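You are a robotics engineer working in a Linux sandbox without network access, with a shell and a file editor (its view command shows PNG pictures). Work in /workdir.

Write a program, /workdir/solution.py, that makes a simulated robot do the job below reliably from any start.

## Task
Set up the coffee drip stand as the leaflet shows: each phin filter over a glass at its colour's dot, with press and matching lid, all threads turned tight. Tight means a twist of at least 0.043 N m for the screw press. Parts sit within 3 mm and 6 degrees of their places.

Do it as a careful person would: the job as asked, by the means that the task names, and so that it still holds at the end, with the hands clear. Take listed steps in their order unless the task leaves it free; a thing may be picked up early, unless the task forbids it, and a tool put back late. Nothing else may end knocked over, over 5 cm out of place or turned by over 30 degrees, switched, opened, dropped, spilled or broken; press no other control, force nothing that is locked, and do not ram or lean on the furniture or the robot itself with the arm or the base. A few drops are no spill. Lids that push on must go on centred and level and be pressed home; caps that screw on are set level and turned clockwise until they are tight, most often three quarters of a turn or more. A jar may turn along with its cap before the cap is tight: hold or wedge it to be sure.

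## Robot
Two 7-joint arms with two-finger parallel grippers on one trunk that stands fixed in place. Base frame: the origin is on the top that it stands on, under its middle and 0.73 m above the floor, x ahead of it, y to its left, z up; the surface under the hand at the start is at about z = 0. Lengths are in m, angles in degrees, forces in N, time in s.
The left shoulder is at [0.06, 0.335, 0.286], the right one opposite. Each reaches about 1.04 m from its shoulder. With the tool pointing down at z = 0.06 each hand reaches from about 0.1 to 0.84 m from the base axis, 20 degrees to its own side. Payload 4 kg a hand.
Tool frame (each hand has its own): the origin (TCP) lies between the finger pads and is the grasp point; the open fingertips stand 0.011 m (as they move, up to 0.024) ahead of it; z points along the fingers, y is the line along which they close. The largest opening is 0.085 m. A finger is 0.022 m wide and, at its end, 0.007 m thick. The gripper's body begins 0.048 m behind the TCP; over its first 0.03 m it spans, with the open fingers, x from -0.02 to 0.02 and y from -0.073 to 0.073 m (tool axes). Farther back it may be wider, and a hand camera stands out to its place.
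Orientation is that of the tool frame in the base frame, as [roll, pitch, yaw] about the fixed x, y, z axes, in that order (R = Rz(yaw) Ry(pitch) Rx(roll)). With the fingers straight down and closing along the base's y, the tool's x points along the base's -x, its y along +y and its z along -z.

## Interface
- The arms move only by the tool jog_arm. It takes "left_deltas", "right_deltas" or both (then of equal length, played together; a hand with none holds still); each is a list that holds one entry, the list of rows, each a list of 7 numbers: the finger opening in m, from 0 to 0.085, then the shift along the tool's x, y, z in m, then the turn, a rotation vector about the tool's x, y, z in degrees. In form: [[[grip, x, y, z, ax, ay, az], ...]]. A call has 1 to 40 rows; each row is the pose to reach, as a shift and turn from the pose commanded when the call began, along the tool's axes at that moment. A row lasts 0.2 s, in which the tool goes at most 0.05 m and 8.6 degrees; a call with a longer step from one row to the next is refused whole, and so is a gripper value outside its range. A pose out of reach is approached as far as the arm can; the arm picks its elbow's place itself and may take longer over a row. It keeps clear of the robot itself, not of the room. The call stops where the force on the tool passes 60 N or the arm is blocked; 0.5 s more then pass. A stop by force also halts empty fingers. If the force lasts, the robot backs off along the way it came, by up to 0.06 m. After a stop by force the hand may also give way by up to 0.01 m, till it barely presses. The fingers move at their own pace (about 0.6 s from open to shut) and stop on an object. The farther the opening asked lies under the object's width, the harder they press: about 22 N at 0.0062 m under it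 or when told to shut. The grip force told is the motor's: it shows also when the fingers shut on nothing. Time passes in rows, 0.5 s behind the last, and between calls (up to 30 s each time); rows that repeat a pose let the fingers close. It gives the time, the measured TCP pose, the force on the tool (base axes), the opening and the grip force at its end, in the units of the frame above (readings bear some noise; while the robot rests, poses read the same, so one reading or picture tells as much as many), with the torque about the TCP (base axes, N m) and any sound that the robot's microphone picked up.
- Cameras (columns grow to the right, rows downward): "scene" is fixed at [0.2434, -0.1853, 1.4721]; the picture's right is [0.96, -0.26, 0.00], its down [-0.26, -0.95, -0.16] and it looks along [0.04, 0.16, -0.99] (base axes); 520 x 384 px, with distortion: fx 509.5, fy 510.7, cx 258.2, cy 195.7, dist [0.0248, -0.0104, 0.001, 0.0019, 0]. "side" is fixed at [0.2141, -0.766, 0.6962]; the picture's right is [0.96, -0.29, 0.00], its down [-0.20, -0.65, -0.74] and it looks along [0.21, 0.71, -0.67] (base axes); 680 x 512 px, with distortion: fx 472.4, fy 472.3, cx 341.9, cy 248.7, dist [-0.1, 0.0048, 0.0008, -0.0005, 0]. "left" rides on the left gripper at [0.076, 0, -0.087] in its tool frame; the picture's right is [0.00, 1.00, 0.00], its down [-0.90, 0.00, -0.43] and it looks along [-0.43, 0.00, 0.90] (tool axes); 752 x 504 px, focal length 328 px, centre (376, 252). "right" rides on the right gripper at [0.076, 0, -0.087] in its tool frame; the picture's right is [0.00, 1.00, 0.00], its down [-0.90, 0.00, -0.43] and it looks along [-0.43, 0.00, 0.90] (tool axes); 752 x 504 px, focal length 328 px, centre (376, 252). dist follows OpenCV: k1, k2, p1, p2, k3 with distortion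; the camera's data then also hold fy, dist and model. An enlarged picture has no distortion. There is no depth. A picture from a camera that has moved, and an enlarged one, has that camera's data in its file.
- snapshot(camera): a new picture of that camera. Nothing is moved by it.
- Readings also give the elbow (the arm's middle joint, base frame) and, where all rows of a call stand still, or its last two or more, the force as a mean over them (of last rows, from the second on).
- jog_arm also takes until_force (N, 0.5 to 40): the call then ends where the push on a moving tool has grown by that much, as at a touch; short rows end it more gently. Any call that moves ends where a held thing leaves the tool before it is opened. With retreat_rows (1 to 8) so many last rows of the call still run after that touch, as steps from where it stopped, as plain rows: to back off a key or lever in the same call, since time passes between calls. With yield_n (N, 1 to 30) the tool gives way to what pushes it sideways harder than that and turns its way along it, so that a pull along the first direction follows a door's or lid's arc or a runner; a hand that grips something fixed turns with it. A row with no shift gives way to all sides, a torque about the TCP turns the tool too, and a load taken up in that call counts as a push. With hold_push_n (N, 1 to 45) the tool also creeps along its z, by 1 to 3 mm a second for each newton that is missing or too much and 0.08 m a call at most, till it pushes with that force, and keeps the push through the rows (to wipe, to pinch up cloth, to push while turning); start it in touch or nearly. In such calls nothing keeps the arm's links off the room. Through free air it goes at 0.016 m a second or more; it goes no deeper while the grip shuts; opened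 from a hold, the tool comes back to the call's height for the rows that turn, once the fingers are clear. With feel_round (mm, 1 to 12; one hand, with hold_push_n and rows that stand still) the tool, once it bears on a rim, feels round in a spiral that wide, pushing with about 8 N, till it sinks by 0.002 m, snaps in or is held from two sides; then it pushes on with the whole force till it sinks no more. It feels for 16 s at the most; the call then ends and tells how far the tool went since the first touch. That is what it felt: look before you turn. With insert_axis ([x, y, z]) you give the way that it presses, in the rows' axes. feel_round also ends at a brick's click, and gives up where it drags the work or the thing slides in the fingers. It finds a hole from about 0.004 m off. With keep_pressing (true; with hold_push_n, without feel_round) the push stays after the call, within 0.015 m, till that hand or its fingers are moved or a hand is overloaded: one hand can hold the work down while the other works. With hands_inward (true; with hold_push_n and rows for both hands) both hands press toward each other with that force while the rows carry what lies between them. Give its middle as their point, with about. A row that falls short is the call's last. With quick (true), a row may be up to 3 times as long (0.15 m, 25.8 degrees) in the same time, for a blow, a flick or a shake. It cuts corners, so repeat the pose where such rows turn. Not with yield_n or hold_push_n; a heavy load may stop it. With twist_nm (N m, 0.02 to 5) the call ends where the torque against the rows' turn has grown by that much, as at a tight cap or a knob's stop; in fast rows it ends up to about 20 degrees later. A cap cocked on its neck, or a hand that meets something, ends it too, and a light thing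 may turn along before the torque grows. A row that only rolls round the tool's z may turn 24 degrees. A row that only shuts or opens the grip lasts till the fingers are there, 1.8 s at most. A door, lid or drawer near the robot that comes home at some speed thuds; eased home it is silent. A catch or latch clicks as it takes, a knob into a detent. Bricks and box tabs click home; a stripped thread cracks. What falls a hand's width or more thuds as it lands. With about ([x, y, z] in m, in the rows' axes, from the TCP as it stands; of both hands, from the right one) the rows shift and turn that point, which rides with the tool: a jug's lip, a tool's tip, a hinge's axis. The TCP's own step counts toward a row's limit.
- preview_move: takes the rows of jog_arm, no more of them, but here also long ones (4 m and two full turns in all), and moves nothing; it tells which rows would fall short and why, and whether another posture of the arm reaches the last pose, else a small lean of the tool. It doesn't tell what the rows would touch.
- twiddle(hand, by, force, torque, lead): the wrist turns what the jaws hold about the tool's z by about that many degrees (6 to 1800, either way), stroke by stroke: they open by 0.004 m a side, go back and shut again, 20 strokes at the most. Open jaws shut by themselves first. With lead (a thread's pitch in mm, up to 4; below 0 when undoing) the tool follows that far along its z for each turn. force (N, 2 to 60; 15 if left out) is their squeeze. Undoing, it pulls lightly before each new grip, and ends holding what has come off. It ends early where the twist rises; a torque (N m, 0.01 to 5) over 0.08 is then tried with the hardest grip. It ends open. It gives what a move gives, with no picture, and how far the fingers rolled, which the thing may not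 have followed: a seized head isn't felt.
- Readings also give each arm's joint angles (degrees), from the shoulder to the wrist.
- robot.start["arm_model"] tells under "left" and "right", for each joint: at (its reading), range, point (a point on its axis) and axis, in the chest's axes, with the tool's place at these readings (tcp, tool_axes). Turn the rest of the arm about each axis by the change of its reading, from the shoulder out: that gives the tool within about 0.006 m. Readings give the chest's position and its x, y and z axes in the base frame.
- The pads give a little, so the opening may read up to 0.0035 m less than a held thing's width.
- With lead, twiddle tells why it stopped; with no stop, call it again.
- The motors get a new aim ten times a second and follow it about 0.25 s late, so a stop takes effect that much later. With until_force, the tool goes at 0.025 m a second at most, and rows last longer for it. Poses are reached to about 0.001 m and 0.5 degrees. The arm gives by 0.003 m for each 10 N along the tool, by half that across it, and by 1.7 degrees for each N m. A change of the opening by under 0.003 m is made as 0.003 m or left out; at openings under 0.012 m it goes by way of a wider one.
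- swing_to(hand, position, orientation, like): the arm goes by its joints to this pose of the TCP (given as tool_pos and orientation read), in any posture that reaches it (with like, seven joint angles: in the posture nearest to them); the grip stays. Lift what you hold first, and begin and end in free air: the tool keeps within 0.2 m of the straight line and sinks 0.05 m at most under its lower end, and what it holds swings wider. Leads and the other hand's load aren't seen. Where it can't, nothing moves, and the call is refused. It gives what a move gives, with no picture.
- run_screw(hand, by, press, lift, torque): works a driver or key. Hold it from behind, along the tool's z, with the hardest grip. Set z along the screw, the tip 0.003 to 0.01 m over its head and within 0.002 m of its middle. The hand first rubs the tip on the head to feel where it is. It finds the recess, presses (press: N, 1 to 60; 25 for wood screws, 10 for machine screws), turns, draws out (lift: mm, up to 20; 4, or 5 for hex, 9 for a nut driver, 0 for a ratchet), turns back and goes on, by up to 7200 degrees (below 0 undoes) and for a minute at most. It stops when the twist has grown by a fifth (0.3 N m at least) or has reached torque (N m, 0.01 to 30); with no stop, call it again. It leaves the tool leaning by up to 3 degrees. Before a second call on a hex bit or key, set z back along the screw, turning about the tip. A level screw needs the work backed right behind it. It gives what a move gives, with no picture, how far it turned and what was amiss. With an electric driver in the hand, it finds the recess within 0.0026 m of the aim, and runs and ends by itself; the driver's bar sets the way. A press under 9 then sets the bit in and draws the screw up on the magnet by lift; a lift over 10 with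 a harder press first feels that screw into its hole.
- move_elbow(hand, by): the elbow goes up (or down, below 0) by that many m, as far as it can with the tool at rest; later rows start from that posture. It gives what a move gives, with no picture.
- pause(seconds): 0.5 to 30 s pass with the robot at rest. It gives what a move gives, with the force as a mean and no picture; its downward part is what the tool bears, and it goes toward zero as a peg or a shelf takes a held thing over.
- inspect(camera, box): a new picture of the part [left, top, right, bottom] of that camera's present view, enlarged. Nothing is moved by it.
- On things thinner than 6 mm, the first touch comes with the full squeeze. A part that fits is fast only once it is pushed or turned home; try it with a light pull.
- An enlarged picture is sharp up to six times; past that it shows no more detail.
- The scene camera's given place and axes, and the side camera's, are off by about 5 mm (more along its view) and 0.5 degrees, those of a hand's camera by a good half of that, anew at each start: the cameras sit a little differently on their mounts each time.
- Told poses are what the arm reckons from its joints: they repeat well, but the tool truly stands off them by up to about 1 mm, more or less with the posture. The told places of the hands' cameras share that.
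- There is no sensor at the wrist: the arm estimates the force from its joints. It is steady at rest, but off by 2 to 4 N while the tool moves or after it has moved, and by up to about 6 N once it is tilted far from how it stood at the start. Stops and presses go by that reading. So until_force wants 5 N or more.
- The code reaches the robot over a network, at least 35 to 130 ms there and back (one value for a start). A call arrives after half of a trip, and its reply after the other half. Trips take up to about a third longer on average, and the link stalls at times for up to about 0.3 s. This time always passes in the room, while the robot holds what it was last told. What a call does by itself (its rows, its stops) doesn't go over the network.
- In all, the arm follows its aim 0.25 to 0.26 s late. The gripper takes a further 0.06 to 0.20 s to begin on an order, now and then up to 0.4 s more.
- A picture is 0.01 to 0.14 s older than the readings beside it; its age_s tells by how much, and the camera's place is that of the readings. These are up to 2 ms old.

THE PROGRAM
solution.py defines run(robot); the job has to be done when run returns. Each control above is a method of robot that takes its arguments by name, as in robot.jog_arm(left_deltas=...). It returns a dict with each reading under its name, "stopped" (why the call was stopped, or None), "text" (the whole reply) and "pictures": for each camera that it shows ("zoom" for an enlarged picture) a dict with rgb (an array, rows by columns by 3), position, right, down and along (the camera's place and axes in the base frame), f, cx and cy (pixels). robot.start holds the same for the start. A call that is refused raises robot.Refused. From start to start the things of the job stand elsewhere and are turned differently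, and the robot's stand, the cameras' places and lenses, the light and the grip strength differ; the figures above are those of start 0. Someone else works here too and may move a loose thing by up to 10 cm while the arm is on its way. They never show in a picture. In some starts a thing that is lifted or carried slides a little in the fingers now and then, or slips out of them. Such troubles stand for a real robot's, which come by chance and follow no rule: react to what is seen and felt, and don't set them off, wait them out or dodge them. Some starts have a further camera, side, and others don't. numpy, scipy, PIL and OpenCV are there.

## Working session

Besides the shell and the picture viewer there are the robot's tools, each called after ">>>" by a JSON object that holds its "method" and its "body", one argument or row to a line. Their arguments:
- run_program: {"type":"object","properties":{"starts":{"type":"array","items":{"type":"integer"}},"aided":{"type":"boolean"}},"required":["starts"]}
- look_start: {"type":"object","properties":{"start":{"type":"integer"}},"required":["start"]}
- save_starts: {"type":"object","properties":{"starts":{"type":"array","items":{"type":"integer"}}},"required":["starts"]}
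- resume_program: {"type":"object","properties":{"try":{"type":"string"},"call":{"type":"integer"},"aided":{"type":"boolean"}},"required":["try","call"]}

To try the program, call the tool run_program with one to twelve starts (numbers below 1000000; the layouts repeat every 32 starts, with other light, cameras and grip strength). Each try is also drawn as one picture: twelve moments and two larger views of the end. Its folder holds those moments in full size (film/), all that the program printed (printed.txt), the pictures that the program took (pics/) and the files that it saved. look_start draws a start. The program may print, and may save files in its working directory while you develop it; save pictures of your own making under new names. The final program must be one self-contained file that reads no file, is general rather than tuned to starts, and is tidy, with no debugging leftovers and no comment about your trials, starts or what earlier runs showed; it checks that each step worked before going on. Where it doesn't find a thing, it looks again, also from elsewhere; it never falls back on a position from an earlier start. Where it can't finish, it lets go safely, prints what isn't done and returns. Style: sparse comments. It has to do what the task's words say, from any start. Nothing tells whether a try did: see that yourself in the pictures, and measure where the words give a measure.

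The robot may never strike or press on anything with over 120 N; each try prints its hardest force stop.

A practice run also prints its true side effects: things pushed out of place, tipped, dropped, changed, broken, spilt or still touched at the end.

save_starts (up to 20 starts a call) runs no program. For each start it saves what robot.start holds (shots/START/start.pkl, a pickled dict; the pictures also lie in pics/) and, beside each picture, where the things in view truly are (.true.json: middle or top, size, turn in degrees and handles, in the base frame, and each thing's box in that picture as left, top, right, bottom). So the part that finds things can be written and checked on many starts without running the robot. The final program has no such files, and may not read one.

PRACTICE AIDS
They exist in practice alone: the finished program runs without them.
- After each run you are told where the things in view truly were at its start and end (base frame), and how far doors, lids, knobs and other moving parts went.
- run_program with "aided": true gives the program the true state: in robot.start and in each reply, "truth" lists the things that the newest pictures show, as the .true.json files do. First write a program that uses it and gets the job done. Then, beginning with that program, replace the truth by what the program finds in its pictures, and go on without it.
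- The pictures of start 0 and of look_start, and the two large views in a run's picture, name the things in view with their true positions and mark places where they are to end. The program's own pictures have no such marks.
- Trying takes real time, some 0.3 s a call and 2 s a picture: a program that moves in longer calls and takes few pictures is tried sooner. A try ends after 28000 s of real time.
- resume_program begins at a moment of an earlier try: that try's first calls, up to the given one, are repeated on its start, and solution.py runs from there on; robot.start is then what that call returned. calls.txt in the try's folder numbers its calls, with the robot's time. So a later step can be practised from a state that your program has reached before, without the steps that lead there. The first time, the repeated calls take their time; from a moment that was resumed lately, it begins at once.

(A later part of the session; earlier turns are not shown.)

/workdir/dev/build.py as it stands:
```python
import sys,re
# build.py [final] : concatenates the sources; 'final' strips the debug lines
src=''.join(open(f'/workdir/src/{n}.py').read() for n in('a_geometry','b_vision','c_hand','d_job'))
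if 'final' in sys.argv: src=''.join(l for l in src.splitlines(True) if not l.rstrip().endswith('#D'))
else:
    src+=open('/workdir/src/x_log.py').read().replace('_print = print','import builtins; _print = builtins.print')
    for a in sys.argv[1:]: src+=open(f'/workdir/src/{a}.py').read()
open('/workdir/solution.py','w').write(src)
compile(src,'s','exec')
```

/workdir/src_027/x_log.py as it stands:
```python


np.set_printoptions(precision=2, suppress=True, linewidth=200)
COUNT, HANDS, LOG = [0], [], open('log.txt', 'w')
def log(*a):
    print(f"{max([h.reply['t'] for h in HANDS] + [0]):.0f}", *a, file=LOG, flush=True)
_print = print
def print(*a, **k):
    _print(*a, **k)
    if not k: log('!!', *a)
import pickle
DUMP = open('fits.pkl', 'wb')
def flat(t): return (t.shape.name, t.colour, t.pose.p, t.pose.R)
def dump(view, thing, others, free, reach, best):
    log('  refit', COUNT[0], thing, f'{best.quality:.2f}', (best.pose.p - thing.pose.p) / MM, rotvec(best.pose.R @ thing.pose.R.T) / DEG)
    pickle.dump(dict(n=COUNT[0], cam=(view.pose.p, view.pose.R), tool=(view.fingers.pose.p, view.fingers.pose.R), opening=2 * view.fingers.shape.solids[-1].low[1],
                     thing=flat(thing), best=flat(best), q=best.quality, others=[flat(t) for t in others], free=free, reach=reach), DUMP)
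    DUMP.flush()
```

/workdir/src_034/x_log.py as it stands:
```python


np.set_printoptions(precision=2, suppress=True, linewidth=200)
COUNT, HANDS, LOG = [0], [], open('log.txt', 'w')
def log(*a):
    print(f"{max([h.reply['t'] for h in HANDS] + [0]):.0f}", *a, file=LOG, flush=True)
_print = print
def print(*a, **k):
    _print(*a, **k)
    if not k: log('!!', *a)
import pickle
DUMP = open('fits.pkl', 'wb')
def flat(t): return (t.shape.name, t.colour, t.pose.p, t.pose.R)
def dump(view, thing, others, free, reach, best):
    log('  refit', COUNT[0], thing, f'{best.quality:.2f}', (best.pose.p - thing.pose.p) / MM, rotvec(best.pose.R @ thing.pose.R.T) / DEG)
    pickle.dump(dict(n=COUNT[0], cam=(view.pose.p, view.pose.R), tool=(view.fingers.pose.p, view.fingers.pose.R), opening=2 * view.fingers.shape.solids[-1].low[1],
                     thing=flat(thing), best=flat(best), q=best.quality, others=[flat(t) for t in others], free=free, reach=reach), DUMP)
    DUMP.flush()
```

>>> {"method": "run_program", "body": {
  "starts": [22,54,63,56]
}}

```text
start 22: the program ran to its end; ended at 738 s after 454 calls; force stops 0; side effects: none; picture: runs/035_start22/film.png
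truly, at the start (base frame, m): drip stand middle [0.324, 0.118, 0.059], turned 179.0 degrees; filter shelf middle [0.341, -0.385, 0.021], turned 2.0 degrees; drip glass middle [0.236, -0.21, 0.042], turned -88.0 degrees; gold phin middle [0.353, 0.29, 0.037], turned -91.0 degrees; gold phin lid middle [0.463, 0.417, 0.025], turned -91.0 degrees; drip glass middle [0.336, -0.207, 0.042], turned -88.0 degrees; red phin middle [0.479, 0.262, 0.037], turned 48.0 degrees; red phin lid middle [0.249, 0.422, 0.025], turned -91.0 degrees; drip glass middle [0.436, -0.204, 0.042], turned -88.0 degrees; blue phin middle [0.246, 0.292, 0.037], turned -91.0 degrees; blue phin lid middle [0.356, 0.42, 0.025], turned -91.0 degrees; screw press middle [0.239, -0.297, 0.032], turned -88.0 degrees; screw press middle [0.339, -0.294, 0.032], turned -88.0 degrees; screw press middle [0.439, -0.291, 0.032], turned -88.0 degrees; table chilli sauce bottle flip cap middle [0.43, 0.7, 0.177], turned to -0.0 degrees (shut 0.0, open 150.0); phin tray middle [0.355, 0.375, 0.007], turned -91.0 degrees
truly, at the end (base frame, m): drip stand middle [0.324, 0.118, 0.059], turned 179.0 degrees; filter shelf middle [0.325, 0.117, 0.104], turned -1.0 degrees; drip glass middle [0.243, 0.119, 0.049], turned 146.0 degrees; gold phin middle [0.405, 0.115, 0.131], turned -61.0 degrees; gold phin lid middle [0.406, 0.114, 0.177], turned -133.0 degrees; drip glass middle [0.323, 0.117, 0.049], turned -78.0 degrees; red phin middle [0.325, 0.117, 0.131], turned 9.0 degrees; red phin lid middle [0.324, 0.116, 0.177], turned -151.0 degrees; drip glass middle [0.404, 0.116, 0.049], turned -75.0 degrees; blue phin middle [0.245, 0.119, 0.131], turned -52.0 degrees; blue phin lid middle [0.245, 0.118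, 0.177], turned -151.0 degrees; screw press middle [0.245, 0.119, 0.155], turned -62.0 degrees; screw press middle [0.325, 0.117, 0.155], turned -43.0 degrees; screw press middle [0.405, 0.115, 0.155], turned -32.0 degrees; table chilli sauce bottle flip cap middle [0.43, 0.7, 0.177], turned to -0.0 degrees (shut 0.0, open 150.0); table chilli sauce bottle middle [0.43, 0.7, 0.091], turned 20.0 degrees
truly, parts that move: table chilli sauce bottle flip cap turns from 0 (shut) to 150 (open) degrees: -0 at the start, -0 to -0 on the way, -0 at the end
Trouble: the glass slipped out of the fingers.
Trouble: the gold phin is no longer there.
Trouble: the gold phin slipped out of the fingers.
Trouble: the blue phin slipped out of the fingers.
The drip stand is set up.

start 54: the program ran to its end; ended at 735 s after 452 calls; force stops 0; side effects: none; picture: runs/035_start54/film.png
truly, at the start (base frame, m): drip stand middle [0.324, 0.117, 0.059], turned 179.0 degrees; filter shelf middle [0.341, -0.385, 0.021], turned 2.0 degrees; drip glass middle [0.236, -0.21, 0.042], turned -88.0 degrees; gold phin middle [0.353, 0.289, 0.037], turned -91.0 degrees; gold phin lid middle [0.463, 0.417, 0.025], turned -91.0 degrees; drip glass middle [0.336, -0.207, 0.042], turned -88.0 degrees; red phin middle [0.479, 0.262, 0.037], turned 48.0 degrees; red phin lid middle [0.249, 0.422, 0.025], turned -91.0 degrees; drip glass middle [0.436, -0.204, 0.042], turned -88.0 degrees; blue phin middle [0.246, 0.292, 0.037], turned -91.0 degrees; blue phin lid middle [0.356, 0.419, 0.025], turned -91.0 degrees; screw press middle [0.239, -0.297, 0.032], turned -88.0 degrees; screw press middle [0.339, -0.294, 0.032], turned -88.0 degrees; screw press middle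 [0.439, -0.291, 0.032], turned -88.0 degrees; table chilli sauce bottle flip cap middle [0.43, 0.699, 0.177], turned to -0.0 degrees (shut 0.0, open 150.0); table chilli sauce bottle middle [0.43, 0.7, 0.091], turned 20.0 degrees
truly, at the end (base frame, m): drip stand middle [0.324, 0.117, 0.059], turned 179.0 degrees; filter shelf middle [0.325, 0.117, 0.104], turned -2.0 degrees; drip glass middle [0.243, 0.119, 0.049], turned -39.0 degrees; gold phin middle [0.406, 0.114, 0.131], turned -120.0 degrees; gold phin lid middle [0.406, 0.114, 0.177], turned -138.0 degrees; drip glass middle [0.324, 0.117, 0.049], turned -59.0 degrees; red phin middle [0.325, 0.117, 0.131], turned 11.0 degrees; red phin lid middle [0.325, 0.116, 0.177], turned -31.0 degrees; drip glass middle [0.405, 0.115, 0.049], turned -57.0 degrees; blue phin middle [0.246, 0.119, 0.131], turned -87.0 degrees; blue phin lid middle [0.246, 0.119, 0.177], turned -175.0 degrees; screw press middle [0.246, 0.119, 0.155], turned -1.0 degrees; table chilli sauce bottle flip cap middle [0.43, 0.699, 0.177], turned to -0.0 degrees (shut 0.0, open 150.0); table chilli sauce bottle middle [0.43, 0.7, 0.091], turned 20.0 degrees; phin tray middle [0.355, 0.374, 0.007], turned -91.0 degrees; drip glass tray middle [0.339, -0.292, 0.008], turned -88.0 degrees
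truly, parts that move: table chilli sauce bottle flip cap turns from 0 (shut) to 150 (open) degrees: -0 at the start, -0 to -0 on the way, -0 at the end
Trouble: the glass is not between the fingers.
Trouble: the glass slipped out of the fingers.
Trouble: the glass slipped out of the fingers.
Trouble: the blue phin slipped out of the fingers.
Trouble: the red lid slipped out of the fingers.
The drip stand is set up.

start 63: the program ran to its end; ended at 734 s after 435 calls; force stops 0; side effects: none; picture: runs/035_start63/film.png
truly, at the start (base frame, m): drip stand middle [0.261, 0.114, 0.059], turned -177.0 degrees; filter shelf middle [0.356, -0.445, 0.021], turned 3.0 degrees; drip glass middle [0.246, -0.273, 0.042], turned -87.0 degrees; gold phin middle [0.355, 0.254, 0.037], turned -90.0 degrees; gold phin lid middle [0.462, 0.384, 0.025], turned -90.0 degrees; drip glass middle [0.346, -0.268, 0.042], turned -87.0 degrees; red phin middle [0.479, 0.28, 0.037], turned -173.0 degrees; red phin lid middle [0.248, 0.384, 0.025], turned -90.0 degrees; drip glass middle [0.446, -0.262, 0.042], turned -87.0 degrees; blue phin middle [0.248, 0.254, 0.037], turned -90.0 degrees; blue phin lid middle [0.355, 0.384, 0.025], turned -90.0 degrees; screw press middle [0.251, -0.36, 0.032], turned -87.0 degrees; screw press middle [0.351, -0.355, 0.032], turned -87.0 degrees; screw press middle [0.451, -0.349, 0.032], turned -87.0 degrees; table chilli sauce bottle flip cap middle [0.43, 0.65, 0.177], turned to -0.0 degrees (shut 0.0, open 150.0); phin tray middle [0.355, 0.339, 0.007], turned -90.0 degrees
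truly, at the end (base frame, m): drip stand middle [0.261, 0.114, 0.059], turned -177.0 degrees; filter shelf middle [0.262, 0.115, 0.104], turned 3.0 degrees; drip glass middle [0.26, 0.114, 0.049], turned -91.0 degrees; gold phin middle [0.343, 0.119, 0.131], turned -112.0 degrees; gold phin lid middle [0.344, 0.119, 0.177], turned -144.0 degrees; drip glass middle [0.341, 0.118, 0.049], turned -79.0 degrees; red phin middle [0.263, 0.114, 0.131], turned 153.0 degrees; red phin lid middle [0.264, 0.114, 0.177], turned -122.0 degrees; drip glass middle [0.181, 0.111, 0.049], turned -53.0 degrees; blue phin middle [0.183, 0.112, 0.131], turned -169.0 degrees; blue phin lid middle [0.184, 0.112, 0.177], turned -167.0 degrees; screw press middle [0.183, 0.112, 0.155], turned -8.0 degrees; screw press middle [0.343, 0.119, 0.155], turned -15.0 degrees; screw press middle [0.263, 0.114, 0.155], turned -22.0 degrees; table chilli sauce bottle flip cap middle [0.43, 0.65, 0.177], turned to -0.0 degrees (shut 0.0, open 150.0); table chilli sauce bottle middle [0.43, 0.65, 0.091], turned 20.0 degrees
truly, parts that move: table chilli sauce bottle flip cap turns from 0 (shut) to 150 (open) degrees: -0 at the start, -0 to -0 on the way, -0 at the end
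Trouble: the glass slipped out of the fingers.
Trouble: the gold phin is no longer there.
Trouble: the blue phin slipped out of the fingers.
The drip stand is set up.

start 56: the program ran to its end; ended at 909 s after 367 calls; force stops 0; side effects: ph glass2 was dropped, not set down; ph glass1 was dropped, not set down; picture: runs/035_start56/film.png
truly, at the start (base frame, m): drip stand middle [0.279, 0.131, 0.059], turned -82.0 degrees; filter shelf middle [0.305, -0.333, 0.021], turned 0.0 degrees; drip glass middle [0.205, -0.155, 0.042], turned -90.0 degrees; gold phin middle [0.305, 0.354, 0.037], turned -90.0 degrees; gold phin lid middle [0.412, 0.484, 0.025], turned -90.0 degrees; drip glass middle [0.305, -0.155, 0.042], turned -90.0 degrees; red phin middle [0.443, 0.24, 0.031], turned 39.0 degrees; red phin lid middle [0.198, 0.484, 0.025], turned -90.0 degrees; drip glass middle [0.405, -0.155, 0.042], turned -90.0 degrees; blue phin middle [0.198, 0.354, 0.037], turned -90.0 degrees; blue phin lid middle [0.305, 0.484, 0.025], turned -90.0 degrees; screw press middle [0.205, -0.242, 0.032], turned -90.0 degrees; screw press middle [0.305, -0.242, 0.032], turned -90.0 degrees; screw press middle [0.405, -0.242, 0.032], turned -90.0 degrees; phin tray middle [0.305, 0.439, 0.007], turned -90.0 degrees; table chilli sauce bottle flip cap middle [0.38, 0.749, 0.177], turned to -0.0 degrees (shut 0.0, open 150.0)
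truly, at the end (base frame, m): drip stand middle [0.279, 0.131, 0.059], turned -82.0 degrees; filter shelf middle [0.28, 0.132, 0.104], turned 98.0 degrees; drip glass middle [0.268, 0.21, 0.049], turned -16.0 degrees; gold phin middle [0.269, 0.211, 0.131], turned -140.0 degrees; gold phin lid middle [0.412, 0.484, 0.025], turned -90.0 degrees; drip glass middle [0.279, 0.132, 0.049], turned -86.0 degrees; red phin middle [0.02, 0.224, 0.033], turned -122.0 degrees; red phin lid middle [0.198, 0.484, 0.025], turned -90.0 degrees; drip glass middle [0.291, 0.052, 0.049], turned -153.0 degrees; blue phin middle [0.198, 0.354, 0.037], turned -90.0 degrees; blue phin lid middle [0.305, 0.484, 0.025], turned -90.0 degrees; screw press middle [0.202, -0.266, 0.032], turned -89.0 degrees; screw press middle [0.305, -0.242, 0.032], turned -90.0 degrees; screw press middle [0.405, -0.242, 0.032], turned -90.0 degrees; table chilli sauce bottle flip cap middle [0.38, 0.749, 0.177], turned to -0.0 degrees (shut 0.0, open 150.0); phin tray middle [0.305, 0.439, 0.007], turned -90.0 degrees
truly, parts that move: table chilli sauce bottle flip cap turns from 0 (shut) to 150 (open) degrees: -0 at the start, -0 to -0 on the way, -0 at the end
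Trouble: the glass slipped out of the fingers.
Trouble: the glass slipped out of the fingers.
Trouble: no grasp reaches the glass.
Trouble: the glass slipped out of the fingers.
Trouble: the shelf slipped out of the fingers.
Trouble: the red phin slipped out of the fingers.
Trouble: no phin at the red dot was found.
Not done: phin at the red dot, phin at the blue dot, press at the gold dot, press at the red dot, press at the blue dot, lid at the gold dot, lid at the red dot, lid at the blue dot.
```

```bash
cd /workdir; diff -rq src src_034; python3 dev/build.py final; cp solution.py solution_036.py; awk 'length>120{print FNR": "$0}' solution.py; grep -nE "log\(|dump\(|COUNT|HANDS|\.reply|open\(|DROP|ODDS|pickle|truth|#D" solution.py; wc -l solution.py; python3 -c "
import importlib.util
sp=importlib.util.spec_from_file_location('s','/workdir/solution.py'); m=importlib.util.module_from_spec(sp); sp.loader.exec_module(m); print('imports ok')"; diff solution_028.py solution.py; ls runs | sed 's/.*start//' | sort -nu | tr '\n' ' '
```

```text
Files src/z_drop.py and src_034/z_drop.py differ
1256 solution.py
imports ok
664,665c664,671
<         if self.pose.p[2] < level - 3 * MM:
<             self.move(self.pose.raised(level - self.pose.p[2]))
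---
>         """Goes straight up, and at last in toward the shoulder if the level is out of reach."""
>         climb = level - self.pose.p[2]
>         if climb > 3 * MM:
>             top = self.pose.raised(climb)
>             x, y, z = self.wrist(top)
>             excess = np.hypot(x, y) - np.sqrt(LONGEST ** 2 - z ** 2)
>             inside = Pose(top.p - excess * unit(np.array([x, y, 0])), top.R)
>             self.move(*((self.pose.raised(0.08), inside) if excess > 0 and climb > 0.08 else (top,)))
772a779
>         """Clears the other hand away, and unwinds this one's shoulder if it has crept round."""
773a781,782
>         if abs(hand.joints[0]) > 110 * DEG or abs(hand.joints[2]) > 130 * DEG:
>             hand.park()
1136,1137c1145,1149
<     def stroke(self, hand, start, depth):
<         """Turns the knob clockwise, pushing down by depth so that the phin resists the twist. Returns the push."""
---
>     def stroke(self, hand, start, depth, angle=STROKE, ease=0.0):
>         """Turns the knob clockwise, pushing down by depth so that the phin resists the twist. Returns the push.
> 
>         ease: the share of the depth that is only added during the turn.
>         """
1139,1140c1151,1152
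<         poses = [off, off] + [off @ Pose((0, 0, depth + t * SINK), spin(t * STROKE)) for t in turns]
<         rows = [np.r_[0, pose.p, 0, 0, max(k - 2, 0) / 12 * STROKE / DEG] for k, pose in enumerate(poses)]
---
>         poses = [off, off] + [off @ Pose((0, 0, depth * (1 - ease + t * ease) + t * SINK)) for t in turns]
>         rows = [np.r_[0, pose.p, 0, 0, max(k - 2, 0) / 12 * angle / DEG] for k, pose in enumerate(poses)]
1144c1156
<         back = [(hand.grip, 0, 0, -depth, 0, 0, -t * STROKE / DEG) for t in turns]
---
>         back = [(hand.grip, 0, 0, -depth, 0, 0, -t * angle / DEG) for t in turns]
1149a1162,1165
>     def twist(self, hand, start, depth):
>         """The twist that a seated press gets in short strokes, in which even a weak grip keeps up the push."""
>         return DRAG * np.mean([self.stroke(hand, start, depth, 60 * DEG, 0.4) for _ in range(4)])
> 
1165c1181
<             home, pushes = left < 0.9 * MM, []
---
>             home = left < 0.9 * MM
1171,1173c1187,1189
<                 pushes.append(self.stroke(hand, start, depth))
<                 depth = np.clip(depth + (PUSH - pushes[-1]) * 0.2 * MM, 3 * MM, 6.5 * MM)
<             if home and DRAG * np.mean(pushes) > 1.4 * TIGHT:
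---
>                 push = self.stroke(hand, start, depth)
>                 depth = np.clip(depth + (PUSH - push) * 0.2 * MM, 3 * MM, 6.5 * MM)
>             if home and self.twist(hand, start, depth) > 1.3 * TIGHT:
1197c1213
<                 hand.rise(0.25)
---
>                 hand.park()
0 1 2 3 4 5 6 7 8 9 10 11 12 18 22 23 24 25 26 27 28 29 30 31 33 34 35 36 37 38 39 40 41 42 43 44 45 46 47 48 49 50 51 52 53 54 55 56 57 58 59 60 62 63 64 65 67 69 71 73 75 77 78 80 
```

```bash
cd /workdir; grep -v "refit\|found\|survey" runs/035_start56/log.txt | cut -c1-150 | sed -n '4,70p'
```

```text
84 ===== glass at the gold dot
84 plan glass [ 405.46 -155.25   40.82] 0 ['0.0 right 0 0', '0.9 right 8 0']
100   shut 0.0572 [-0.15  0.53 -0.21] [ 40.2  32.4  18.5 117.4 -18.2  32.6  20.1]
100 DROP glass 12 14
105 !! Trouble: the glass slipped out of the fingers.
112 ===== glass at the gold dot
193 confirmed glass 0.71 [323.35 161.56  45.7 ] 89
193 plan glass [ 205.56 -154.43   42.51] 0 ['1.0 right 8 0', '2.6 right 15 0']
210   shut 0.0564 [-0.25 -0.34  0.21] [ 27.7  26.6 -26.5 137.4  21.1  27.8 -33.6]
227   down True [ 0.11 -0.48  0.04] [-0.9 -0.1  1.1] [ 53.4  60.3 -42.1  66.   41.8  74.6  16.7]
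229   sits [ 0.87 -0.27 -0.4 ] 0.3663574385195476
229 ===== glass at the red dot
229 plan glass [ 305.45 -154.82   41.98] 0 ['0.1 right 0 0', '1.0 right 8 0']
242   shut 0.0572 [-0.78  0.23  0.15] [ 16.8  27.8 -24.2 131.7  27.1  24.9 -28.3]
242 DROP glass 4 11
247 !! Trouble: the glass slipped out of the fingers.
252 ===== glass at the gold dot
252 ===== glass at the red dot
258 plan glass [ 302.05 -121.79   42.76] 0 ['0.1 right 0 0', '1.0 right 8 0']
275   shut 0.0559 [ 0.48  0.52 -0.33] [ 11.9  32.8 -38.2 128.2  40.4  30.7 -31.5]
291   down True [-0.08  0.2  -0.1 ] [ 0.5 -0.5  0.9] [ 40.3  50.2 -42.2  90.1  38.6  55.  -42.5]
293   sits [-0.82  0.   -0.14] 0.5450529890079225
293 ===== glass at the blue dot
293 plan glass [323.35 161.56  45.7 ] 89 []
293 !! Trouble: no grasp reaches the glass.
300 ===== glass at the gold dot
300 ===== glass at the red dot
300 ===== glass at the blue dot
349 confirmed glass 0.69 [328.08 174.78  45.65] 89
349 plan glass [328.08 174.78  45.65] 89 ['10.0 left 74 30', '10.0 left 74 30']
359   shut 0.0543 [0.63 0.24 0.58] [  8.3  59.6 -27.2  86.8  11.5  82.4 -23.2]
371   set down [-0.13 -0.3   1.45] [ 63.4  45.2 -11.  138.2  -3.6 -48.2  10.6]
387 plan glass [ 205.62 -155.44   41.46] 0 ['0.8 right 8 0', '1.6 right 15 0']
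402   shut 0.0567 [ 0.32  0.37 -0.26] [ 26.4  27.8 -30.9 136.9  27.9  29.9 -27.1]
402 DROP glass 4 10
406 !! Trouble: the glass slipped out of the fingers.
411 ===== glass at the gold dot
411 ===== glass at the red dot
411 ===== glass at the blue dot
458 confirmed glass 0.68 [ 213.64 -206.02   34.25] 84
458 plan glass [ 213.64 -206.02   34.25] 84 ['12.0 right 85 30', '12.0 right 85 30']
471   shut 0.0559 [ 0.   -0.11  0.53] [ 11.7  31.9 -21.3 138.8  10.6  25.4  39.2]
482   set down [ 0.82  0.03 -0.37] [ 26.7  64.8 -11.4  77.8   4.2  96.1  -9.1]
491 plan glass [ 327.2  -143.07   40.92] 0 ['1.0 right 0 0', '1.1 right 8 0']
505   shut 0.0559 [-0.25  0.06  0.8 ] [ 29.6  27.3  -6.7 127.8   7.3  25.1  -2. ]
520   down True [ 0.56  0.19 -0.12] [-1.   0.6 -0.1] [ 47.6  37.3 -16.4 104.4  15.4  40.4  -4.6]
522   sits [-0.2   0.61 -0.39] 0.41681189721118866
525   sits [0.71 0.64 0.12] 0.47876496865817697
526   sits [-0.8  -0.19 -0.34] 0.5084623459509865
526 ===== shelf
526 plan shelf [ 304.   -333.59   18.63] 0 ['1.3 right 8 0', '1.8 right 15 0']
538   shut 0.0559 [ 0.1   0.01 -0.5 ] [  2.4  30.9   4.5 135.7  -5.8  21.8   6.8]
540 !! Trouble: the shelf slipped out of the fingers.
546 ===== shelf
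551 plan shelf [ 301.8  -311.31   19.58] 2 ['1.9 right 8 0', '2.5 right 15 0']
565   shut 0.0559 [0.62 0.14 0.52] [ -5.7  31.2  -8.8 135.9   5.5  21.1 -24.7]
580   down True [ 0.62 -0.16 -0.97] [-1.1  0.6  2.3] [ 45.4  49.9 -41.8  79.4  35.8  71.8   4.7]
582   sits [-0.38  0.25 -1.01] 0.09778924076696313
582 ===== phin at the gold dot
582 plan gold phin [303.89 355.39  33.56] 0 ['0.9 left 8 0', '1.6 left 15 0']
598   shut 0.054 [-0.59 -0.25 -0.21] [-12.   27.3  -6.1 134.9   3.3  25.7  -9.9]
611   down True [-0.11 -0.49 -0.45] [-0.5 -0.1  1.5] [  8.   13.3 -25.7 128.4   7.7  47.9  -1.5]
613   sits [ 0.19  0.01 -0.45] 0.2440503117270953
613 ===== phin at the red dot
613 plan red phin [442.94 240.46  30.81] 0 ['0.0 left 0 0', '0.9 left 8 0']
624   shut 0.0543 [-0.26 -0.16  0.16] [  5.4  35.2 -10.9 115.9  12.9  29.9  -9.2]
624 DROP red phin 9 11
```

>>> {"method": "run_program", "body": {
  "starts": [101,206,311,416,521,626,731,836,941,1046]
}}

```text
start 101: the program ran to its end; ended at 990 s after 488 calls; force stops 0; side effects: none; picture: runs/036_start101/film.png
truly, at the start (base frame, m): drip stand middle [0.288, 0.077, 0.059], turned -25.0 degrees; filter shelf middle [0.308, -0.393, 0.019], turned 11.0 degrees; drip glass middle [0.205, -0.155, 0.042], turned -90.0 degrees; gold phin middle [0.335, 0.322, 0.037], turned -81.0 degrees; gold phin lid middle [0.419, 0.467, 0.025], turned -81.0 degrees; drip glass middle [0.305, -0.155, 0.042], turned -90.0 degrees; red phin middle [0.453, 0.31, 0.037], turned -161.0 degrees; red phin lid middle [0.208, 0.433, 0.025], turned -81.0 degrees; drip glass middle [0.405, -0.155, 0.042], turned -90.0 degrees; blue phin middle [0.229, 0.305, 0.037], turned -81.0 degrees; blue phin lid middle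 [0.314, 0.45, 0.025], turned -81.0 degrees; screw press middle [0.205, -0.242, 0.032], turned -90.0 degrees; screw press middle [0.305, -0.242, 0.032], turned -90.0 degrees; screw press middle [0.405, -0.242, 0.032], turned -90.0 degrees; phin tray middle [0.321, 0.406, 0.007], turned -81.0 degrees; drip stand leaflet middle [0.646, -0.128, 0.133], turned -96.0 degrees
truly, at the end (base frame, m): drip stand middle [0.288, 0.077, 0.059], turned -25.0 degrees; filter shelf middle [0.289, 0.077, 0.104], turned -25.0 degrees; drip glass middle [0.361, 0.044, 0.049], turned -157.0 degrees; gold phin middle [0.215, 0.11, 0.131], turned -160.0 degrees; gold phin lid middle [0.215, 0.11, 0.175], turned -163.0 degrees; drip glass middle [0.289, 0.077, 0.049], turned -99.0 degrees; red phin middle [0.289, 0.077, 0.131], turned 100.0 degrees; red phin lid middle [0.289, 0.076, 0.175], turned -167.0 degrees; drip glass middle [0.214, 0.11, 0.049], turned 3.0 degrees; blue phin middle [0.362, 0.043, 0.131], turned -145.0 degrees; blue phin lid middle [0.363, 0.043, 0.175], turned -139.0 degrees; screw press middle [0.215, 0.11, 0.15], turned -71.0 degrees; screw press middle [0.362, 0.043, 0.15], turned -90.0 degrees; phin tray middle [0.321, 0.406, 0.007], turned -81.0 degrees; table chilli sauce bottle middle [0.38, 0.75, 0.091], turned 20.0 degrees; drip glass tray middle [0.305, -0.24, 0.008], turned -90.0 degrees
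Trouble: the shelf slipped out of the fingers.
The drip stand is set up.

start 206: the program ran to its end; ended at 1028 s after 483 calls; force stops 0; side effects: none; picture: runs/036_start206/film.png
truly, at the start (base frame, m): drip stand middle [0.288, 0.112, 0.059], turned -133.0 degrees; filter shelf middle [0.288, -0.359, 0.021], turned 17.0 degrees; drip glass middle [0.194, -0.154, 0.042], turned -88.0 degrees; gold phin middle [0.305, 0.354, 0.037], turned -90.0 degrees; gold phin lid middle [0.412, 0.484, 0.025], turned -90.0 degrees; drip glass middle [0.294, -0.15, 0.042], turned -88.0 degrees; red phin middle [0.444, 0.339, 0.037], turned -177.0 degrees; red phin lid middle [0.198, 0.484, 0.025], turned -90.0 degrees; drip glass middle [0.394, -0.147, 0.042], turned -88.0 degrees; blue phin middle [0.198, 0.354, 0.037], turned -90.0 degrees; blue phin lid middle [0.305, 0.484, 0.025], turned -90.0 degrees; screw press middle [0.196, -0.24, 0.032], turned -88.0 degrees; screw press middle [0.296, -0.237, 0.032], turned -88.0 degrees; screw press middle [0.396, -0.234, 0.032], turned -88.0 degrees; table chilli sauce bottle flip cap middle [0.38, 0.749, 0.177], turned to -0.0 degrees (shut 0.0, open 150.0); phin tray middle [0.305, 0.439, 0.007], turned -90.0 degrees
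truly, at the end (base frame, m): drip stand middle [0.288, 0.112, 0.059], turned -133.0 degrees; filter shelf middle [0.289, 0.113, 0.104], turned 47.0 degrees; drip glass middle [0.289, 0.112, 0.049], turned -61.0 degrees; gold phin middle [0.343, 0.173, 0.131], turned -166.0 degrees; gold phin lid middle [0.343, 0.173, 0.175], turned -139.0 degrees; drip glass middle [0.235, 0.053, 0.049], turned -67.0 degrees; red phin middle [0.289, 0.114, 0.131], turned 63.0 degrees; red phin lid middle [0.289, 0.114, 0.175], turned 173.0 degrees; drip glass middle [0.343, 0.172, 0.049], turned -59.0 degrees; blue phin middle [0.234, 0.056, 0.131], turned 149.0 degrees; blue phin lid middle [0.234, 0.055, 0.175], turned -173.0 degrees; screw press middle [0.343, 0.173, 0.15], turned -79.0 degrees; screw press middle [0.234, 0.056, 0.15], turned -70.0 degrees; table chilli sauce bottle flip cap middle [0.38, 0.749, 0.177], turned to -0.0 degrees (shut 0.0, open 150.0); phin tray middle [0.305, 0.439, 0.007], turned -90.0 degrees; table chilli sauce bottle middle [0.38, 0.75, 0.091], turned 20.0 degrees
truly, parts that move: table chilli sauce bottle flip cap turns from 0 (shut) to 150 (open) degrees: -0 at the start, -0 to -0 on the way, -0 at the end
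The drip stand is set up.

start 311: the program ran to its end; ended at 978 s after 474 calls; force stops 0; side effects: none; picture: runs/036_start311/film.png
truly, at the start (base frame, m): drip stand middle [0.321, 0.141, 0.059], turned -169.0 degrees; filter shelf middle [0.377, -0.423, 0.021], turned 28.0 degrees; drip glass middle [0.248, -0.211, 0.042], turned -90.0 degrees; gold phin middle [0.355, 0.304, 0.037], turned -90.0 degrees; gold phin lid middle [0.462, 0.434, 0.025], turned -90.0 degrees; drip glass middle [0.348, -0.21, 0.042], turned -90.0 degrees; red phin middle [0.462, 0.304, 0.037], turned -90.0 degrees; red phin lid middle [0.248, 0.434, 0.025], turned -90.0 degrees; drip glass middle [0.448, -0.21, 0.042], turned -90.0 degrees; blue phin middle [0.248, 0.304, 0.037], turned -90.0 degrees; blue phin lid middle [0.355, 0.434, 0.025], turned -90.0 degrees; screw press middle [0.248, -0.298, 0.032], turned -90.0 degrees; screw press middle [0.348, -0.297, 0.032], turned -90.0 degrees; screw press middle [0.448, -0.297, 0.032], turned -90.0 degrees; phin tray middle [0.355, 0.389, 0.007], turned -90.0 degrees; table chilli sauce bottle flip cap middle [0.43, 0.699, 0.177], turned to -0.0 degrees (shut 0.0, open 150.0)
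truly, at the end (base frame, m): drip stand middle [0.321, 0.141, 0.059], turned -169.0 degrees; filter shelf middle [0.322, 0.141, 0.104], turned 11.0 degrees; drip glass middle [0.242, 0.126, 0.049], turned -94.0 degrees; gold phin middle [0.401, 0.157, 0.131], turned -161.0 degrees; gold phin lid middle [0.401, 0.157, 0.175], turned -161.0 degrees; drip glass middle [0.322, 0.141, 0.049], turned -47.0 degrees; red phin middle [0.321, 0.142, 0.131], turned 100.0 degrees; red phin lid middle [0.321, 0.142, 0.175], turned -166.0 degrees; drip glass middle [0.4, 0.156, 0.049], turned -54.0 degrees; blue phin middle [0.242, 0.127, 0.131], turned 124.0 degrees; blue phin lid middle [0.243, 0.127, 0.175], turned -154.0 degrees; screw press middle [0.321, 0.142, 0.15], turned 128.0 degrees; screw press middle [0.401, 0.157, 0.15], turned -88.0 degrees; screw press middle [0.242, 0.127, 0.15], turned -164.0 degrees; table chilli sauce bottle flip cap middle [0.43, 0.699, 0.177], turned to -0.0 degrees (shut 0.0, open 150.0); table chilli sauce bottle middle [0.43, 0.7, 0.091], turned 20.0 degrees
truly, parts that move: table chilli sauce bottle flip cap turns from 0 (shut) to 150 (open) degrees: -0 at the start, -0 to -0 on the way, -0 at the end
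The drip stand is set up.

start 416: the program ran to its end; ended at 949 s after 481 calls; force stops 0; side effects: none; picture: runs/036_start416/film.png
truly, at the start (base frame, m): drip stand middle [0.318, 0.079, 0.059], turned -152.0 degrees; filter shelf middle [0.294, -0.381, 0.021], turned -4.0 degrees; drip glass middle [0.208, -0.196, 0.042], turned -94.0 degrees; gold phin middle [0.355, 0.304, 0.037], turned -90.0 degrees; gold phin lid middle [0.462, 0.434, 0.025], turned -90.0 degrees; drip glass middle [0.308, -0.204, 0.042], turned -94.0 degrees; red phin middle [0.462, 0.304, 0.037], turned -90.0 degrees; red phin lid middle [0.248, 0.434, 0.025], turned -90.0 degrees; drip glass middle [0.407, -0.212, 0.042], turned -94.0 degrees; blue phin middle [0.248, 0.304, 0.037], turned -90.0 degrees; blue phin lid middle [0.355, 0.434, 0.025], turned -90.0 degrees; screw press middle [0.201, -0.283, 0.032], turned -94.0 degrees; screw press middle [0.301, -0.29, 0.032], turned -94.0 degrees; screw press middle [0.401, -0.298, 0.032], turned -94.0 degrees; phin tray middle [0.355, 0.389, 0.007], turned -90.0 degrees; table chilli sauce bottle flip cap middle [0.43, 0.699, 0.177], turned to -0.0 degrees (shut 0.0, open 150.0)
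truly, at the end (base frame, m): drip stand middle [0.318, 0.08, 0.059], turned -152.0 degrees; filter shelf middle [0.318, 0.079, 0.104], turned 28.0 degrees; drip glass middle [0.247, 0.042, 0.049], turned -78.0 degrees; gold phin middle [0.389, 0.117, 0.131], turned -113.0 degrees; gold phin lid middle [0.389, 0.118, 0.175], turned -139.0 degrees; drip glass middle [0.318, 0.079, 0.049], turned -47.0 degrees; red phin middle [0.318, 0.079, 0.131], turned -78.0 degrees; red phin lid middle [0.318, 0.079, 0.175], turned -155.0 degrees; drip glass middle [0.389, 0.117, 0.049], turned -60.0 degrees; blue phin middle [0.247, 0.041, 0.131], turned -63.0 degrees; blue phin lid middle [0.247, 0.04, 0.175], turned -159.0 degrees; screw press middle [0.247, 0.041, 0.15], turned 103.0 degrees; screw press middle [0.318, 0.079, 0.15], turned -25.0 degrees; screw press middle [0.389, 0.117, 0.15], turned -33.0 degrees; table chilli sauce bottle flip cap middle [0.43, 0.699, 0.177], turned to -0.0 degrees (shut 0.0, open 150.0); table chilli sauce bottle middle [0.43, 0.7, 0.091], turned 20.0 degrees
truly, parts that move: table chilli sauce bottle flip cap turns from 0 (shut) to 150 (open) degrees: -0 at the start, -0 to -0 on the way, -0 at the end
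The drip stand is set up.

start 521: the program ran to its end; ended at 949 s after 479 calls; force stops 0; side effects: none; picture: runs/036_start521/film.png
truly, at the start (base frame, m): drip stand middle [0.363, 0.064, 0.059], turned 170.0 degrees; filter shelf middle [0.297, -0.411, 0.021], turned 177.0 degrees; drip glass middle [0.217, -0.226, 0.042], turned -86.0 degrees; gold phin middle [0.355, 0.304, 0.037], turned -90.0 degrees; gold phin lid middle [0.462, 0.434, 0.025], turned -90.0 degrees; drip glass middle [0.316, -0.219, 0.042], turned -86.0 degrees; red phin middle [0.491, 0.31, 0.037], turned 176.0 degrees; red phin lid middle [0.248, 0.434, 0.025], turned -90.0 degrees; drip glass middle [0.416, -0.212, 0.042], turned -86.0 degrees; blue phin middle [0.248, 0.304, 0.037], turned -90.0 degrees; blue phin lid middle [0.355, 0.434, 0.025], turned -90.0 degrees; screw press middle [0.223, -0.313, 0.032], turned -86.0 degrees; screw press middle [0.322, -0.306, 0.032], turned -86.0 degrees; screw press middle [0.422, -0.299, 0.032], turned -86.0 degrees; table chilli sauce bottle flip cap middle [0.43, 0.7, 0.177], turned to -0.0 degrees (shut 0.0, open 150.0); table chilli sauce bottle middle [0.43, 0.7, 0.091], turned 20.0 degrees
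truly, at the end (base frame, m): drip stand middle [0.363, 0.065, 0.059], turned 170.0 degrees; filter shelf middle [0.364, 0.065, 0.104], turned 170.0 degrees; drip glass middle [0.362, 0.064, 0.049], turned -106.0 degrees; gold phin middle [0.442, 0.051, 0.131], turned -172.0 degrees; gold phin lid middle [0.443, 0.05, 0.175], turned -145.0 degrees; drip glass middle [0.284, 0.079, 0.049], turned -103.0 degrees; red phin middle [0.363, 0.066, 0.131], turned -177.0 degrees; red phin lid middle [0.363, 0.065, 0.175], turned -154.0 degrees; drip glass middle [0.442, 0.049, 0.049], turned -83.0 degrees; blue phin middle [0.285, 0.079, 0.131], turned 35.0 degrees; blue phin lid middle [0.286, 0.078, 0.175], turned -166.0 degrees; screw press middle [0.363, 0.066, 0.15], turned 1.0 degrees; screw press middle [0.285, 0.079, 0.15], turned 119.0 degrees; screw press middle [0.442, 0.051, 0.15], turned -65.0 degrees; table chilli sauce bottle flip cap middle [0.43, 0.7, 0.177], turned to -0.0 degrees (shut 0.0, open 150.0); table chilli sauce bottle middle [0.43, 0.7, 0.091], turned 20.0 degrees
truly, parts that move: table chilli sauce bottle flip cap turns from 0 (shut) to 150 (open) degrees: -0 at the start, -0 to -0 on the way, -0 at the end
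The drip stand is set up.

start 626: the program ran to its end; ended at 1010 s after 488 calls; force stops 0; side effects: none; picture: runs/036_start626/film.png
truly, at the start (base frame, m): drip stand middle [0.202, 0.102, 0.059], turned -42.0 degrees; filter shelf middle [0.304, -0.331, 0.021], turned 2.0 degrees; drip glass middle [0.196, -0.158, 0.042], turned -88.0 degrees; gold phin middle [0.305, 0.354, 0.037], turned -90.0 degrees; gold phin lid middle [0.412, 0.484, 0.025], turned -90.0 degrees; drip glass middle [0.296, -0.153, 0.042], turned -88.0 degrees; red phin middle [0.424, 0.375, 0.037], turned 134.0 degrees; red phin lid middle [0.198, 0.484, 0.025], turned -90.0 degrees; drip glass middle [0.396, -0.149, 0.042], turned -88.0 degrees; blue phin middle [0.198, 0.354, 0.037], turned -90.0 degrees; blue phin lid middle [0.305, 0.484, 0.025], turned -90.0 degrees; screw press middle [0.2, -0.244, 0.032], turned -88.0 degrees; screw press middle [0.3, -0.24, 0.032], turned -88.0 degrees; screw press middle [0.4, -0.236, 0.032], turned -88.0 degrees; table chilli sauce bottle flip cap middle [0.38, 0.75, 0.177], turned to -0.0 degrees (shut 0.0, open 150.0); table chilli sauce bottle middle [0.38, 0.75, 0.091], turned 20.0 degrees
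truly, at the end (base frame, m): drip stand middle [0.202, 0.102, 0.059], turned -42.0 degrees; filter shelf middle [0.202, 0.103, 0.104], turned -42.0 degrees; drip glass middle [0.203, 0.102, 0.049], turned -24.0 degrees; gold phin middle [0.143, 0.156, 0.131], turned 160.0 degrees; gold phin lid middle [0.143, 0.156, 0.175], turned 169.0 degrees; drip glass middle [0.261, 0.049, 0.049], turned -16.0 degrees; red phin middle [0.201, 0.104, 0.131], turned 20.0 degrees; red phin lid middle [0.202, 0.103, 0.175], turned 163.0 degrees; drip glass middle [0.142, 0.156, 0.049], turned -112.0 degrees; blue phin middle [0.261, 0.05, 0.131], turned 165.0 degrees; blue phin lid middle [0.262, 0.049, 0.175], turned -170.0 degrees; screw press middle [0.143, 0.156, 0.15], turned -108.0 degrees; screw press middle [0.201, 0.104, 0.15], turned -79.0 degrees; screw press middle [0.261, 0.05, 0.15], turned -77.0 degrees; table chilli sauce bottle flip cap middle [0.38, 0.75, 0.177], turned to -0.0 degrees (shut 0.0, open 150.0); phin tray middle [0.305, 0.439, 0.007], turned -90.0 degrees
truly, parts that move: table chilli sauce bottle flip cap turns from 0 (shut) to 150 (open) degrees: -0 at the start, -0 to -0 on the way, -0 at the end
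The drip stand is set up.

start 731: the program ran to its end; ended at 962 s after 469 calls; force stops 0; side effects: none; picture: runs/036_start731/film.png
truly, at the start (base frame, m): drip stand middle [0.258, 0.024, 0.059], turned -136.0 degrees; filter shelf middle [0.316, -0.448, 0.02], turned -146.0 degrees; drip glass middle [0.211, -0.217, 0.042], turned -90.0 degrees; gold phin middle [0.319, 0.289, 0.037], turned -90.0 degrees; gold phin lid middle [0.426, 0.418, 0.025], turned -90.0 degrees; drip glass middle [0.311, -0.217, 0.042], turned -90.0 degrees; red phin middle [0.445, 0.263, 0.037], turned -93.0 degrees; red phin lid middle [0.212, 0.419, 0.025], turned -90.0 degrees; drip glass middle [0.411, -0.216, 0.042], turned -90.0 degrees; blue phin middle [0.212, 0.289, 0.037], turned -90.0 degrees; blue phin lid middle [0.319, 0.419, 0.025], turned -90.0 degrees; screw press middle [0.212, -0.304, 0.032], turned -90.0 degrees; screw press middle [0.312, -0.304, 0.032], turned -90.0 degrees; screw press middle [0.412, -0.303, 0.032], turned -90.0 degrees; drip stand leaflet middle [0.655, -0.165, 0.133], turned -89.0 degrees; drip glass tray middle [0.311, -0.302, 0.008], turned -90.0 degrees
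truly, at the end (base frame, m): drip stand middle [0.259, 0.025, 0.059], turned -136.0 degrees; filter shelf middle [0.26, 0.025, 0.104], turned -136.0 degrees; drip glass middle [0.201, -0.031, 0.049], turned -67.0 degrees; gold phin middle [0.318, 0.081, 0.131], turned 169.0 degrees; gold phin lid middle [0.318, 0.081, 0.175], turned -152.0 degrees; drip glass middle [0.259, 0.025, 0.049], turned -53.0 degrees; red phin middle [0.26, 0.024, 0.131], turned 171.0 degrees; red phin lid middle [0.261, 0.024, 0.175], turned -176.0 degrees; drip glass middle [0.316, 0.08, 0.049], turned -47.0 degrees; blue phin middle [0.202, -0.03, 0.131], turned 137.0 degrees; blue phin lid middle [0.203, -0.031, 0.175], turned 176.0 degrees; screw press middle [0.26, 0.024, 0.15], turned -21.0 degrees; screw press middle [0.202, -0.03, 0.15], turned -77.0 degrees; screw press middle [0.318, 0.081, 0.15], turned -84.0 degrees; table chilli sauce bottle middle [0.38, 0.7, 0.091], turned 20.0 degrees; phin tray middle [0.319, 0.374, 0.007], turned -90.0 degrees
truly, parts that move: table chilli sauce bottle flip cap turns from 0 (shut) to 150 (open) degrees: -0 at the start, -0 to -0 on the way, -0 at the end
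The drip stand is set up.

start 836: the program ran to its end; ended at 1008 s after 497 calls; force stops 0; side effects: none; picture: runs/036_start836/film.png
truly, at the start (base frame, m): drip stand middle [0.286, 0.088, 0.059], turned 38.0 degrees; filter shelf middle [0.296, -0.339, 0.021], turned 3.0 degrees; drip glass middle [0.187, -0.166, 0.042], turned -87.0 degrees; gold phin middle [0.322, 0.335, 0.037], turned -89.0 degrees; gold phin lid middle [0.426, 0.468, 0.025], turned -89.0 degrees; drip glass middle [0.287, -0.161, 0.042], turned -87.0 degrees; red phin middle [0.428, 0.338, 0.037], turned -89.0 degrees; red phin lid middle [0.212, 0.463, 0.025], turned -89.0 degrees; drip glass middle [0.387, -0.156, 0.042], turned -87.0 degrees; blue phin middle [0.215, 0.333, 0.037], turned -89.0 degrees; blue phin lid middle [0.319, 0.465, 0.025], turned -89.0 degrees; screw press middle [0.192, -0.253, 0.032], turned -87.0 degrees; screw press middle [0.292, -0.248, 0.032], turned -87.0 degrees; screw press middle [0.391, -0.243, 0.032], turned -87.0 degrees; table chilli sauce bottle flip cap middle [0.38, 0.749, 0.177], turned to -0.0 degrees (shut 0.0, open 150.0); table chilli sauce bottle middle [0.38, 0.75, 0.091], turned 20.0 degrees
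truly, at the end (base frame, m): drip stand middle [0.234, 0.125, 0.059], turned 33.0 degrees; filter shelf middle [0.233, 0.126, 0.104], turned 33.0 degrees; drip glass middle [0.234, 0.124, 0.049], turned -66.0 degrees; gold phin middle [0.166, 0.083, 0.131], turned 78.0 degrees; gold phin lid middle [0.166, 0.082, 0.175], turned 179.0 degrees; drip glass middle [0.302, 0.169, 0.049], turned -63.0 degrees; red phin middle [0.233, 0.126, 0.131], turned -116.0 degrees; red phin lid middle [0.233, 0.126, 0.175], turned -177.0 degrees; drip glass middle [0.166, 0.081, 0.049], turned -50.0 degrees; blue phin middle [0.3, 0.168, 0.131], turned -137.0 degrees; blue phin lid middle [0.3, 0.167, 0.175], turned -138.0 degrees; screw press middle [0.233, 0.126, 0.15], turned -100.0 degrees; screw press middle [0.166, 0.083, 0.15], turned -118.0 degrees; screw press middle [0.3, 0.168, 0.15], turned -77.0 degrees; table chilli sauce bottle flip cap middle [0.38, 0.749, 0.177], turned to -0.0 degrees (shut 0.0, open 150.0); phin tray middle [0.32, 0.42, 0.007], turned -89.0 degrees
truly, parts that move: table chilli sauce bottle flip cap turns from 0 (shut) to 150 (open) degrees: -0 at the start, -0 to -0 on the way, -0 at the end
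Trouble: the pictures of the stand do not agree.
The drip stand is set up.

start 941: the program ran to its end; ended at 966 s after 488 calls; force stops 0; side effects: none; picture: runs/036_start941/film.png
truly, at the start (base frame, m): drip stand middle [0.347, 0.093, 0.059], turned -30.0 degrees; filter shelf middle [0.349, -0.344, 0.021], turned 2.0 degrees; drip glass middle [0.244, -0.169, 0.042], turned -88.0 degrees; gold phin middle [0.366, 0.329, 0.037], turned -95.0 degrees; gold phin lid middle [0.484, 0.448, 0.025], turned -95.0 degrees; drip glass middle [0.344, -0.166, 0.042], turned -88.0 degrees; red phin middle [0.503, 0.3, 0.037], turned 32.0 degrees; red phin lid middle [0.271, 0.468, 0.025], turned -95.0 degrees; drip glass middle [0.444, -0.163, 0.042], turned -88.0 degrees; blue phin middle [0.259, 0.339, 0.037], turned -95.0 degrees; blue phin lid middle [0.378, 0.458, 0.025], turned -95.0 degrees; screw press middle [0.246, -0.256, 0.032], turned -88.0 degrees; screw press middle [0.346, -0.253, 0.032], turned -88.0 degrees; screw press middle [0.446, -0.25, 0.032], turned -88.0 degrees; phin tray middle [0.374, 0.414, 0.007], turned -95.0 degrees; table chilli sauce bottle flip cap middle [0.43, 0.749, 0.177], turned to -0.0 degrees (shut 0.0, open 150.0)
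truly, at the end (base frame, m): drip stand middle [0.347, 0.093, 0.059], turned -30.0 degrees; filter shelf middle [0.346, 0.093, 0.104], turned -30.0 degrees; drip glass middle [0.346, 0.093, 0.049], turned -120.0 degrees; gold phin middle [0.277, 0.132, 0.131], turned -174.0 degrees; gold phin lid middle [0.278, 0.132, 0.175], turned -164.0 degrees; drip glass middle [0.416, 0.053, 0.049], turned -115.0 degrees; red phin middle [0.347, 0.092, 0.131], turned -38.0 degrees; red phin lid middle [0.347, 0.091, 0.175], turned -178.0 degrees; drip glass middle [0.277, 0.133, 0.049], turned 8.0 degrees; blue phin middle [0.415, 0.052, 0.131], turned 176.0 degrees; blue phin lid middle [0.416, 0.052, 0.175], turned -161.0 degrees; screw press middle [0.347, 0.092, 0.15], turned -115.0 degrees; screw press middle [0.277, 0.132, 0.15], turned -77.0 degrees; screw press middle [0.415, 0.052, 0.15], turned -63.0 degrees; table chilli sauce bottle flip cap middle [0.43, 0.749, 0.177], turned to -0.0 degrees (shut 0.0, open 150.0); phin tray middle [0.374, 0.414, 0.007], turned -95.0 degrees
truly, parts that move: table chilli sauce bottle flip cap turns from 0 (shut) to 150 (open) degrees: -0 at the start, -0 to -0 on the way, -0 at the end
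Trouble: the press is no longer there.
The drip stand is set up.

start 1046: the program ran to its end; ended at 977 s after 482 calls; force stops 0; side effects: none; picture: runs/036_start1046/film.png
truly, at the start (base frame, m): drip stand middle [0.324, 0.117, 0.059], turned 179.0 degrees; filter shelf middle [0.341, -0.385, 0.021], turned 2.0 degrees; drip glass middle [0.236, -0.21, 0.042], turned -88.0 degrees; gold phin middle [0.353, 0.289, 0.037], turned -91.0 degrees; gold phin lid middle [0.463, 0.417, 0.025], turned -91.0 degrees; drip glass middle [0.336, -0.207, 0.042], turned -88.0 degrees; red phin middle [0.479, 0.262, 0.037], turned 48.0 degrees; red phin lid middle [0.249, 0.422, 0.025], turned -91.0 degrees; drip glass middle [0.436, -0.204, 0.042], turned -88.0 degrees; blue phin middle [0.246, 0.292, 0.037], turned -91.0 degrees; blue phin lid middle [0.356, 0.419, 0.025], turned -91.0 degrees; screw press middle [0.239, -0.297, 0.032], turned -88.0 degrees; screw press middle [0.339, -0.294, 0.032], turned -88.0 degrees; screw press middle [0.439, -0.291, 0.032], turned -88.0 degrees; table chilli sauce bottle flip cap middle [0.43, 0.699, 0.177], turned to -0.0 degrees (shut 0.0, open 150.0); drip stand leaflet middle [0.68, -0.127, 0.133], turned -98.0 degrees
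truly, at the end (base frame, m): drip stand middle [0.324, 0.118, 0.059], turned 178.0 degrees; filter shelf middle [0.325, 0.117, 0.104], turned -2.0 degrees; drip glass middle [0.325, 0.117, 0.049], turned -87.0 degrees; gold phin middle [0.405, 0.114, 0.131], turned -173.0 degrees; gold phin lid middle [0.406, 0.114, 0.175], turned -140.0 degrees; drip glass middle [0.243, 0.119, 0.049], turned -76.0 degrees; red phin middle [0.326, 0.116, 0.131], turned -13.0 degrees; red phin lid middle [0.326, 0.115, 0.175], turned -167.0 degrees; drip glass middle [0.404, 0.115, 0.049], turned -83.0 degrees; blue phin middle [0.246, 0.119, 0.131], turned -37.0 degrees; blue phin lid middle [0.246, 0.119, 0.175], turned -146.0 degrees; screw press middle [0.246, 0.119, 0.15], turned 46.0 degrees; screw press middle [0.405, 0.114, 0.15], turned -90.0 degrees; screw press middle [0.326, 0.116, 0.15], turned -53.0 degrees; table chilli sauce bottle flip cap middle [0.43, 0.699, 0.177], turned to -0.0 degrees (shut 0.0, open 150.0); table chilli sauce bottle middle [0.43, 0.7, 0.091], turned 20.0 degrees
truly, parts that move: table chilli sauce bottle flip cap turns from 0 (shut) to 150 (open) degrees: -0 at the start, -0 to -0 on the way, -0 at the end
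The drip stand is set up.
```

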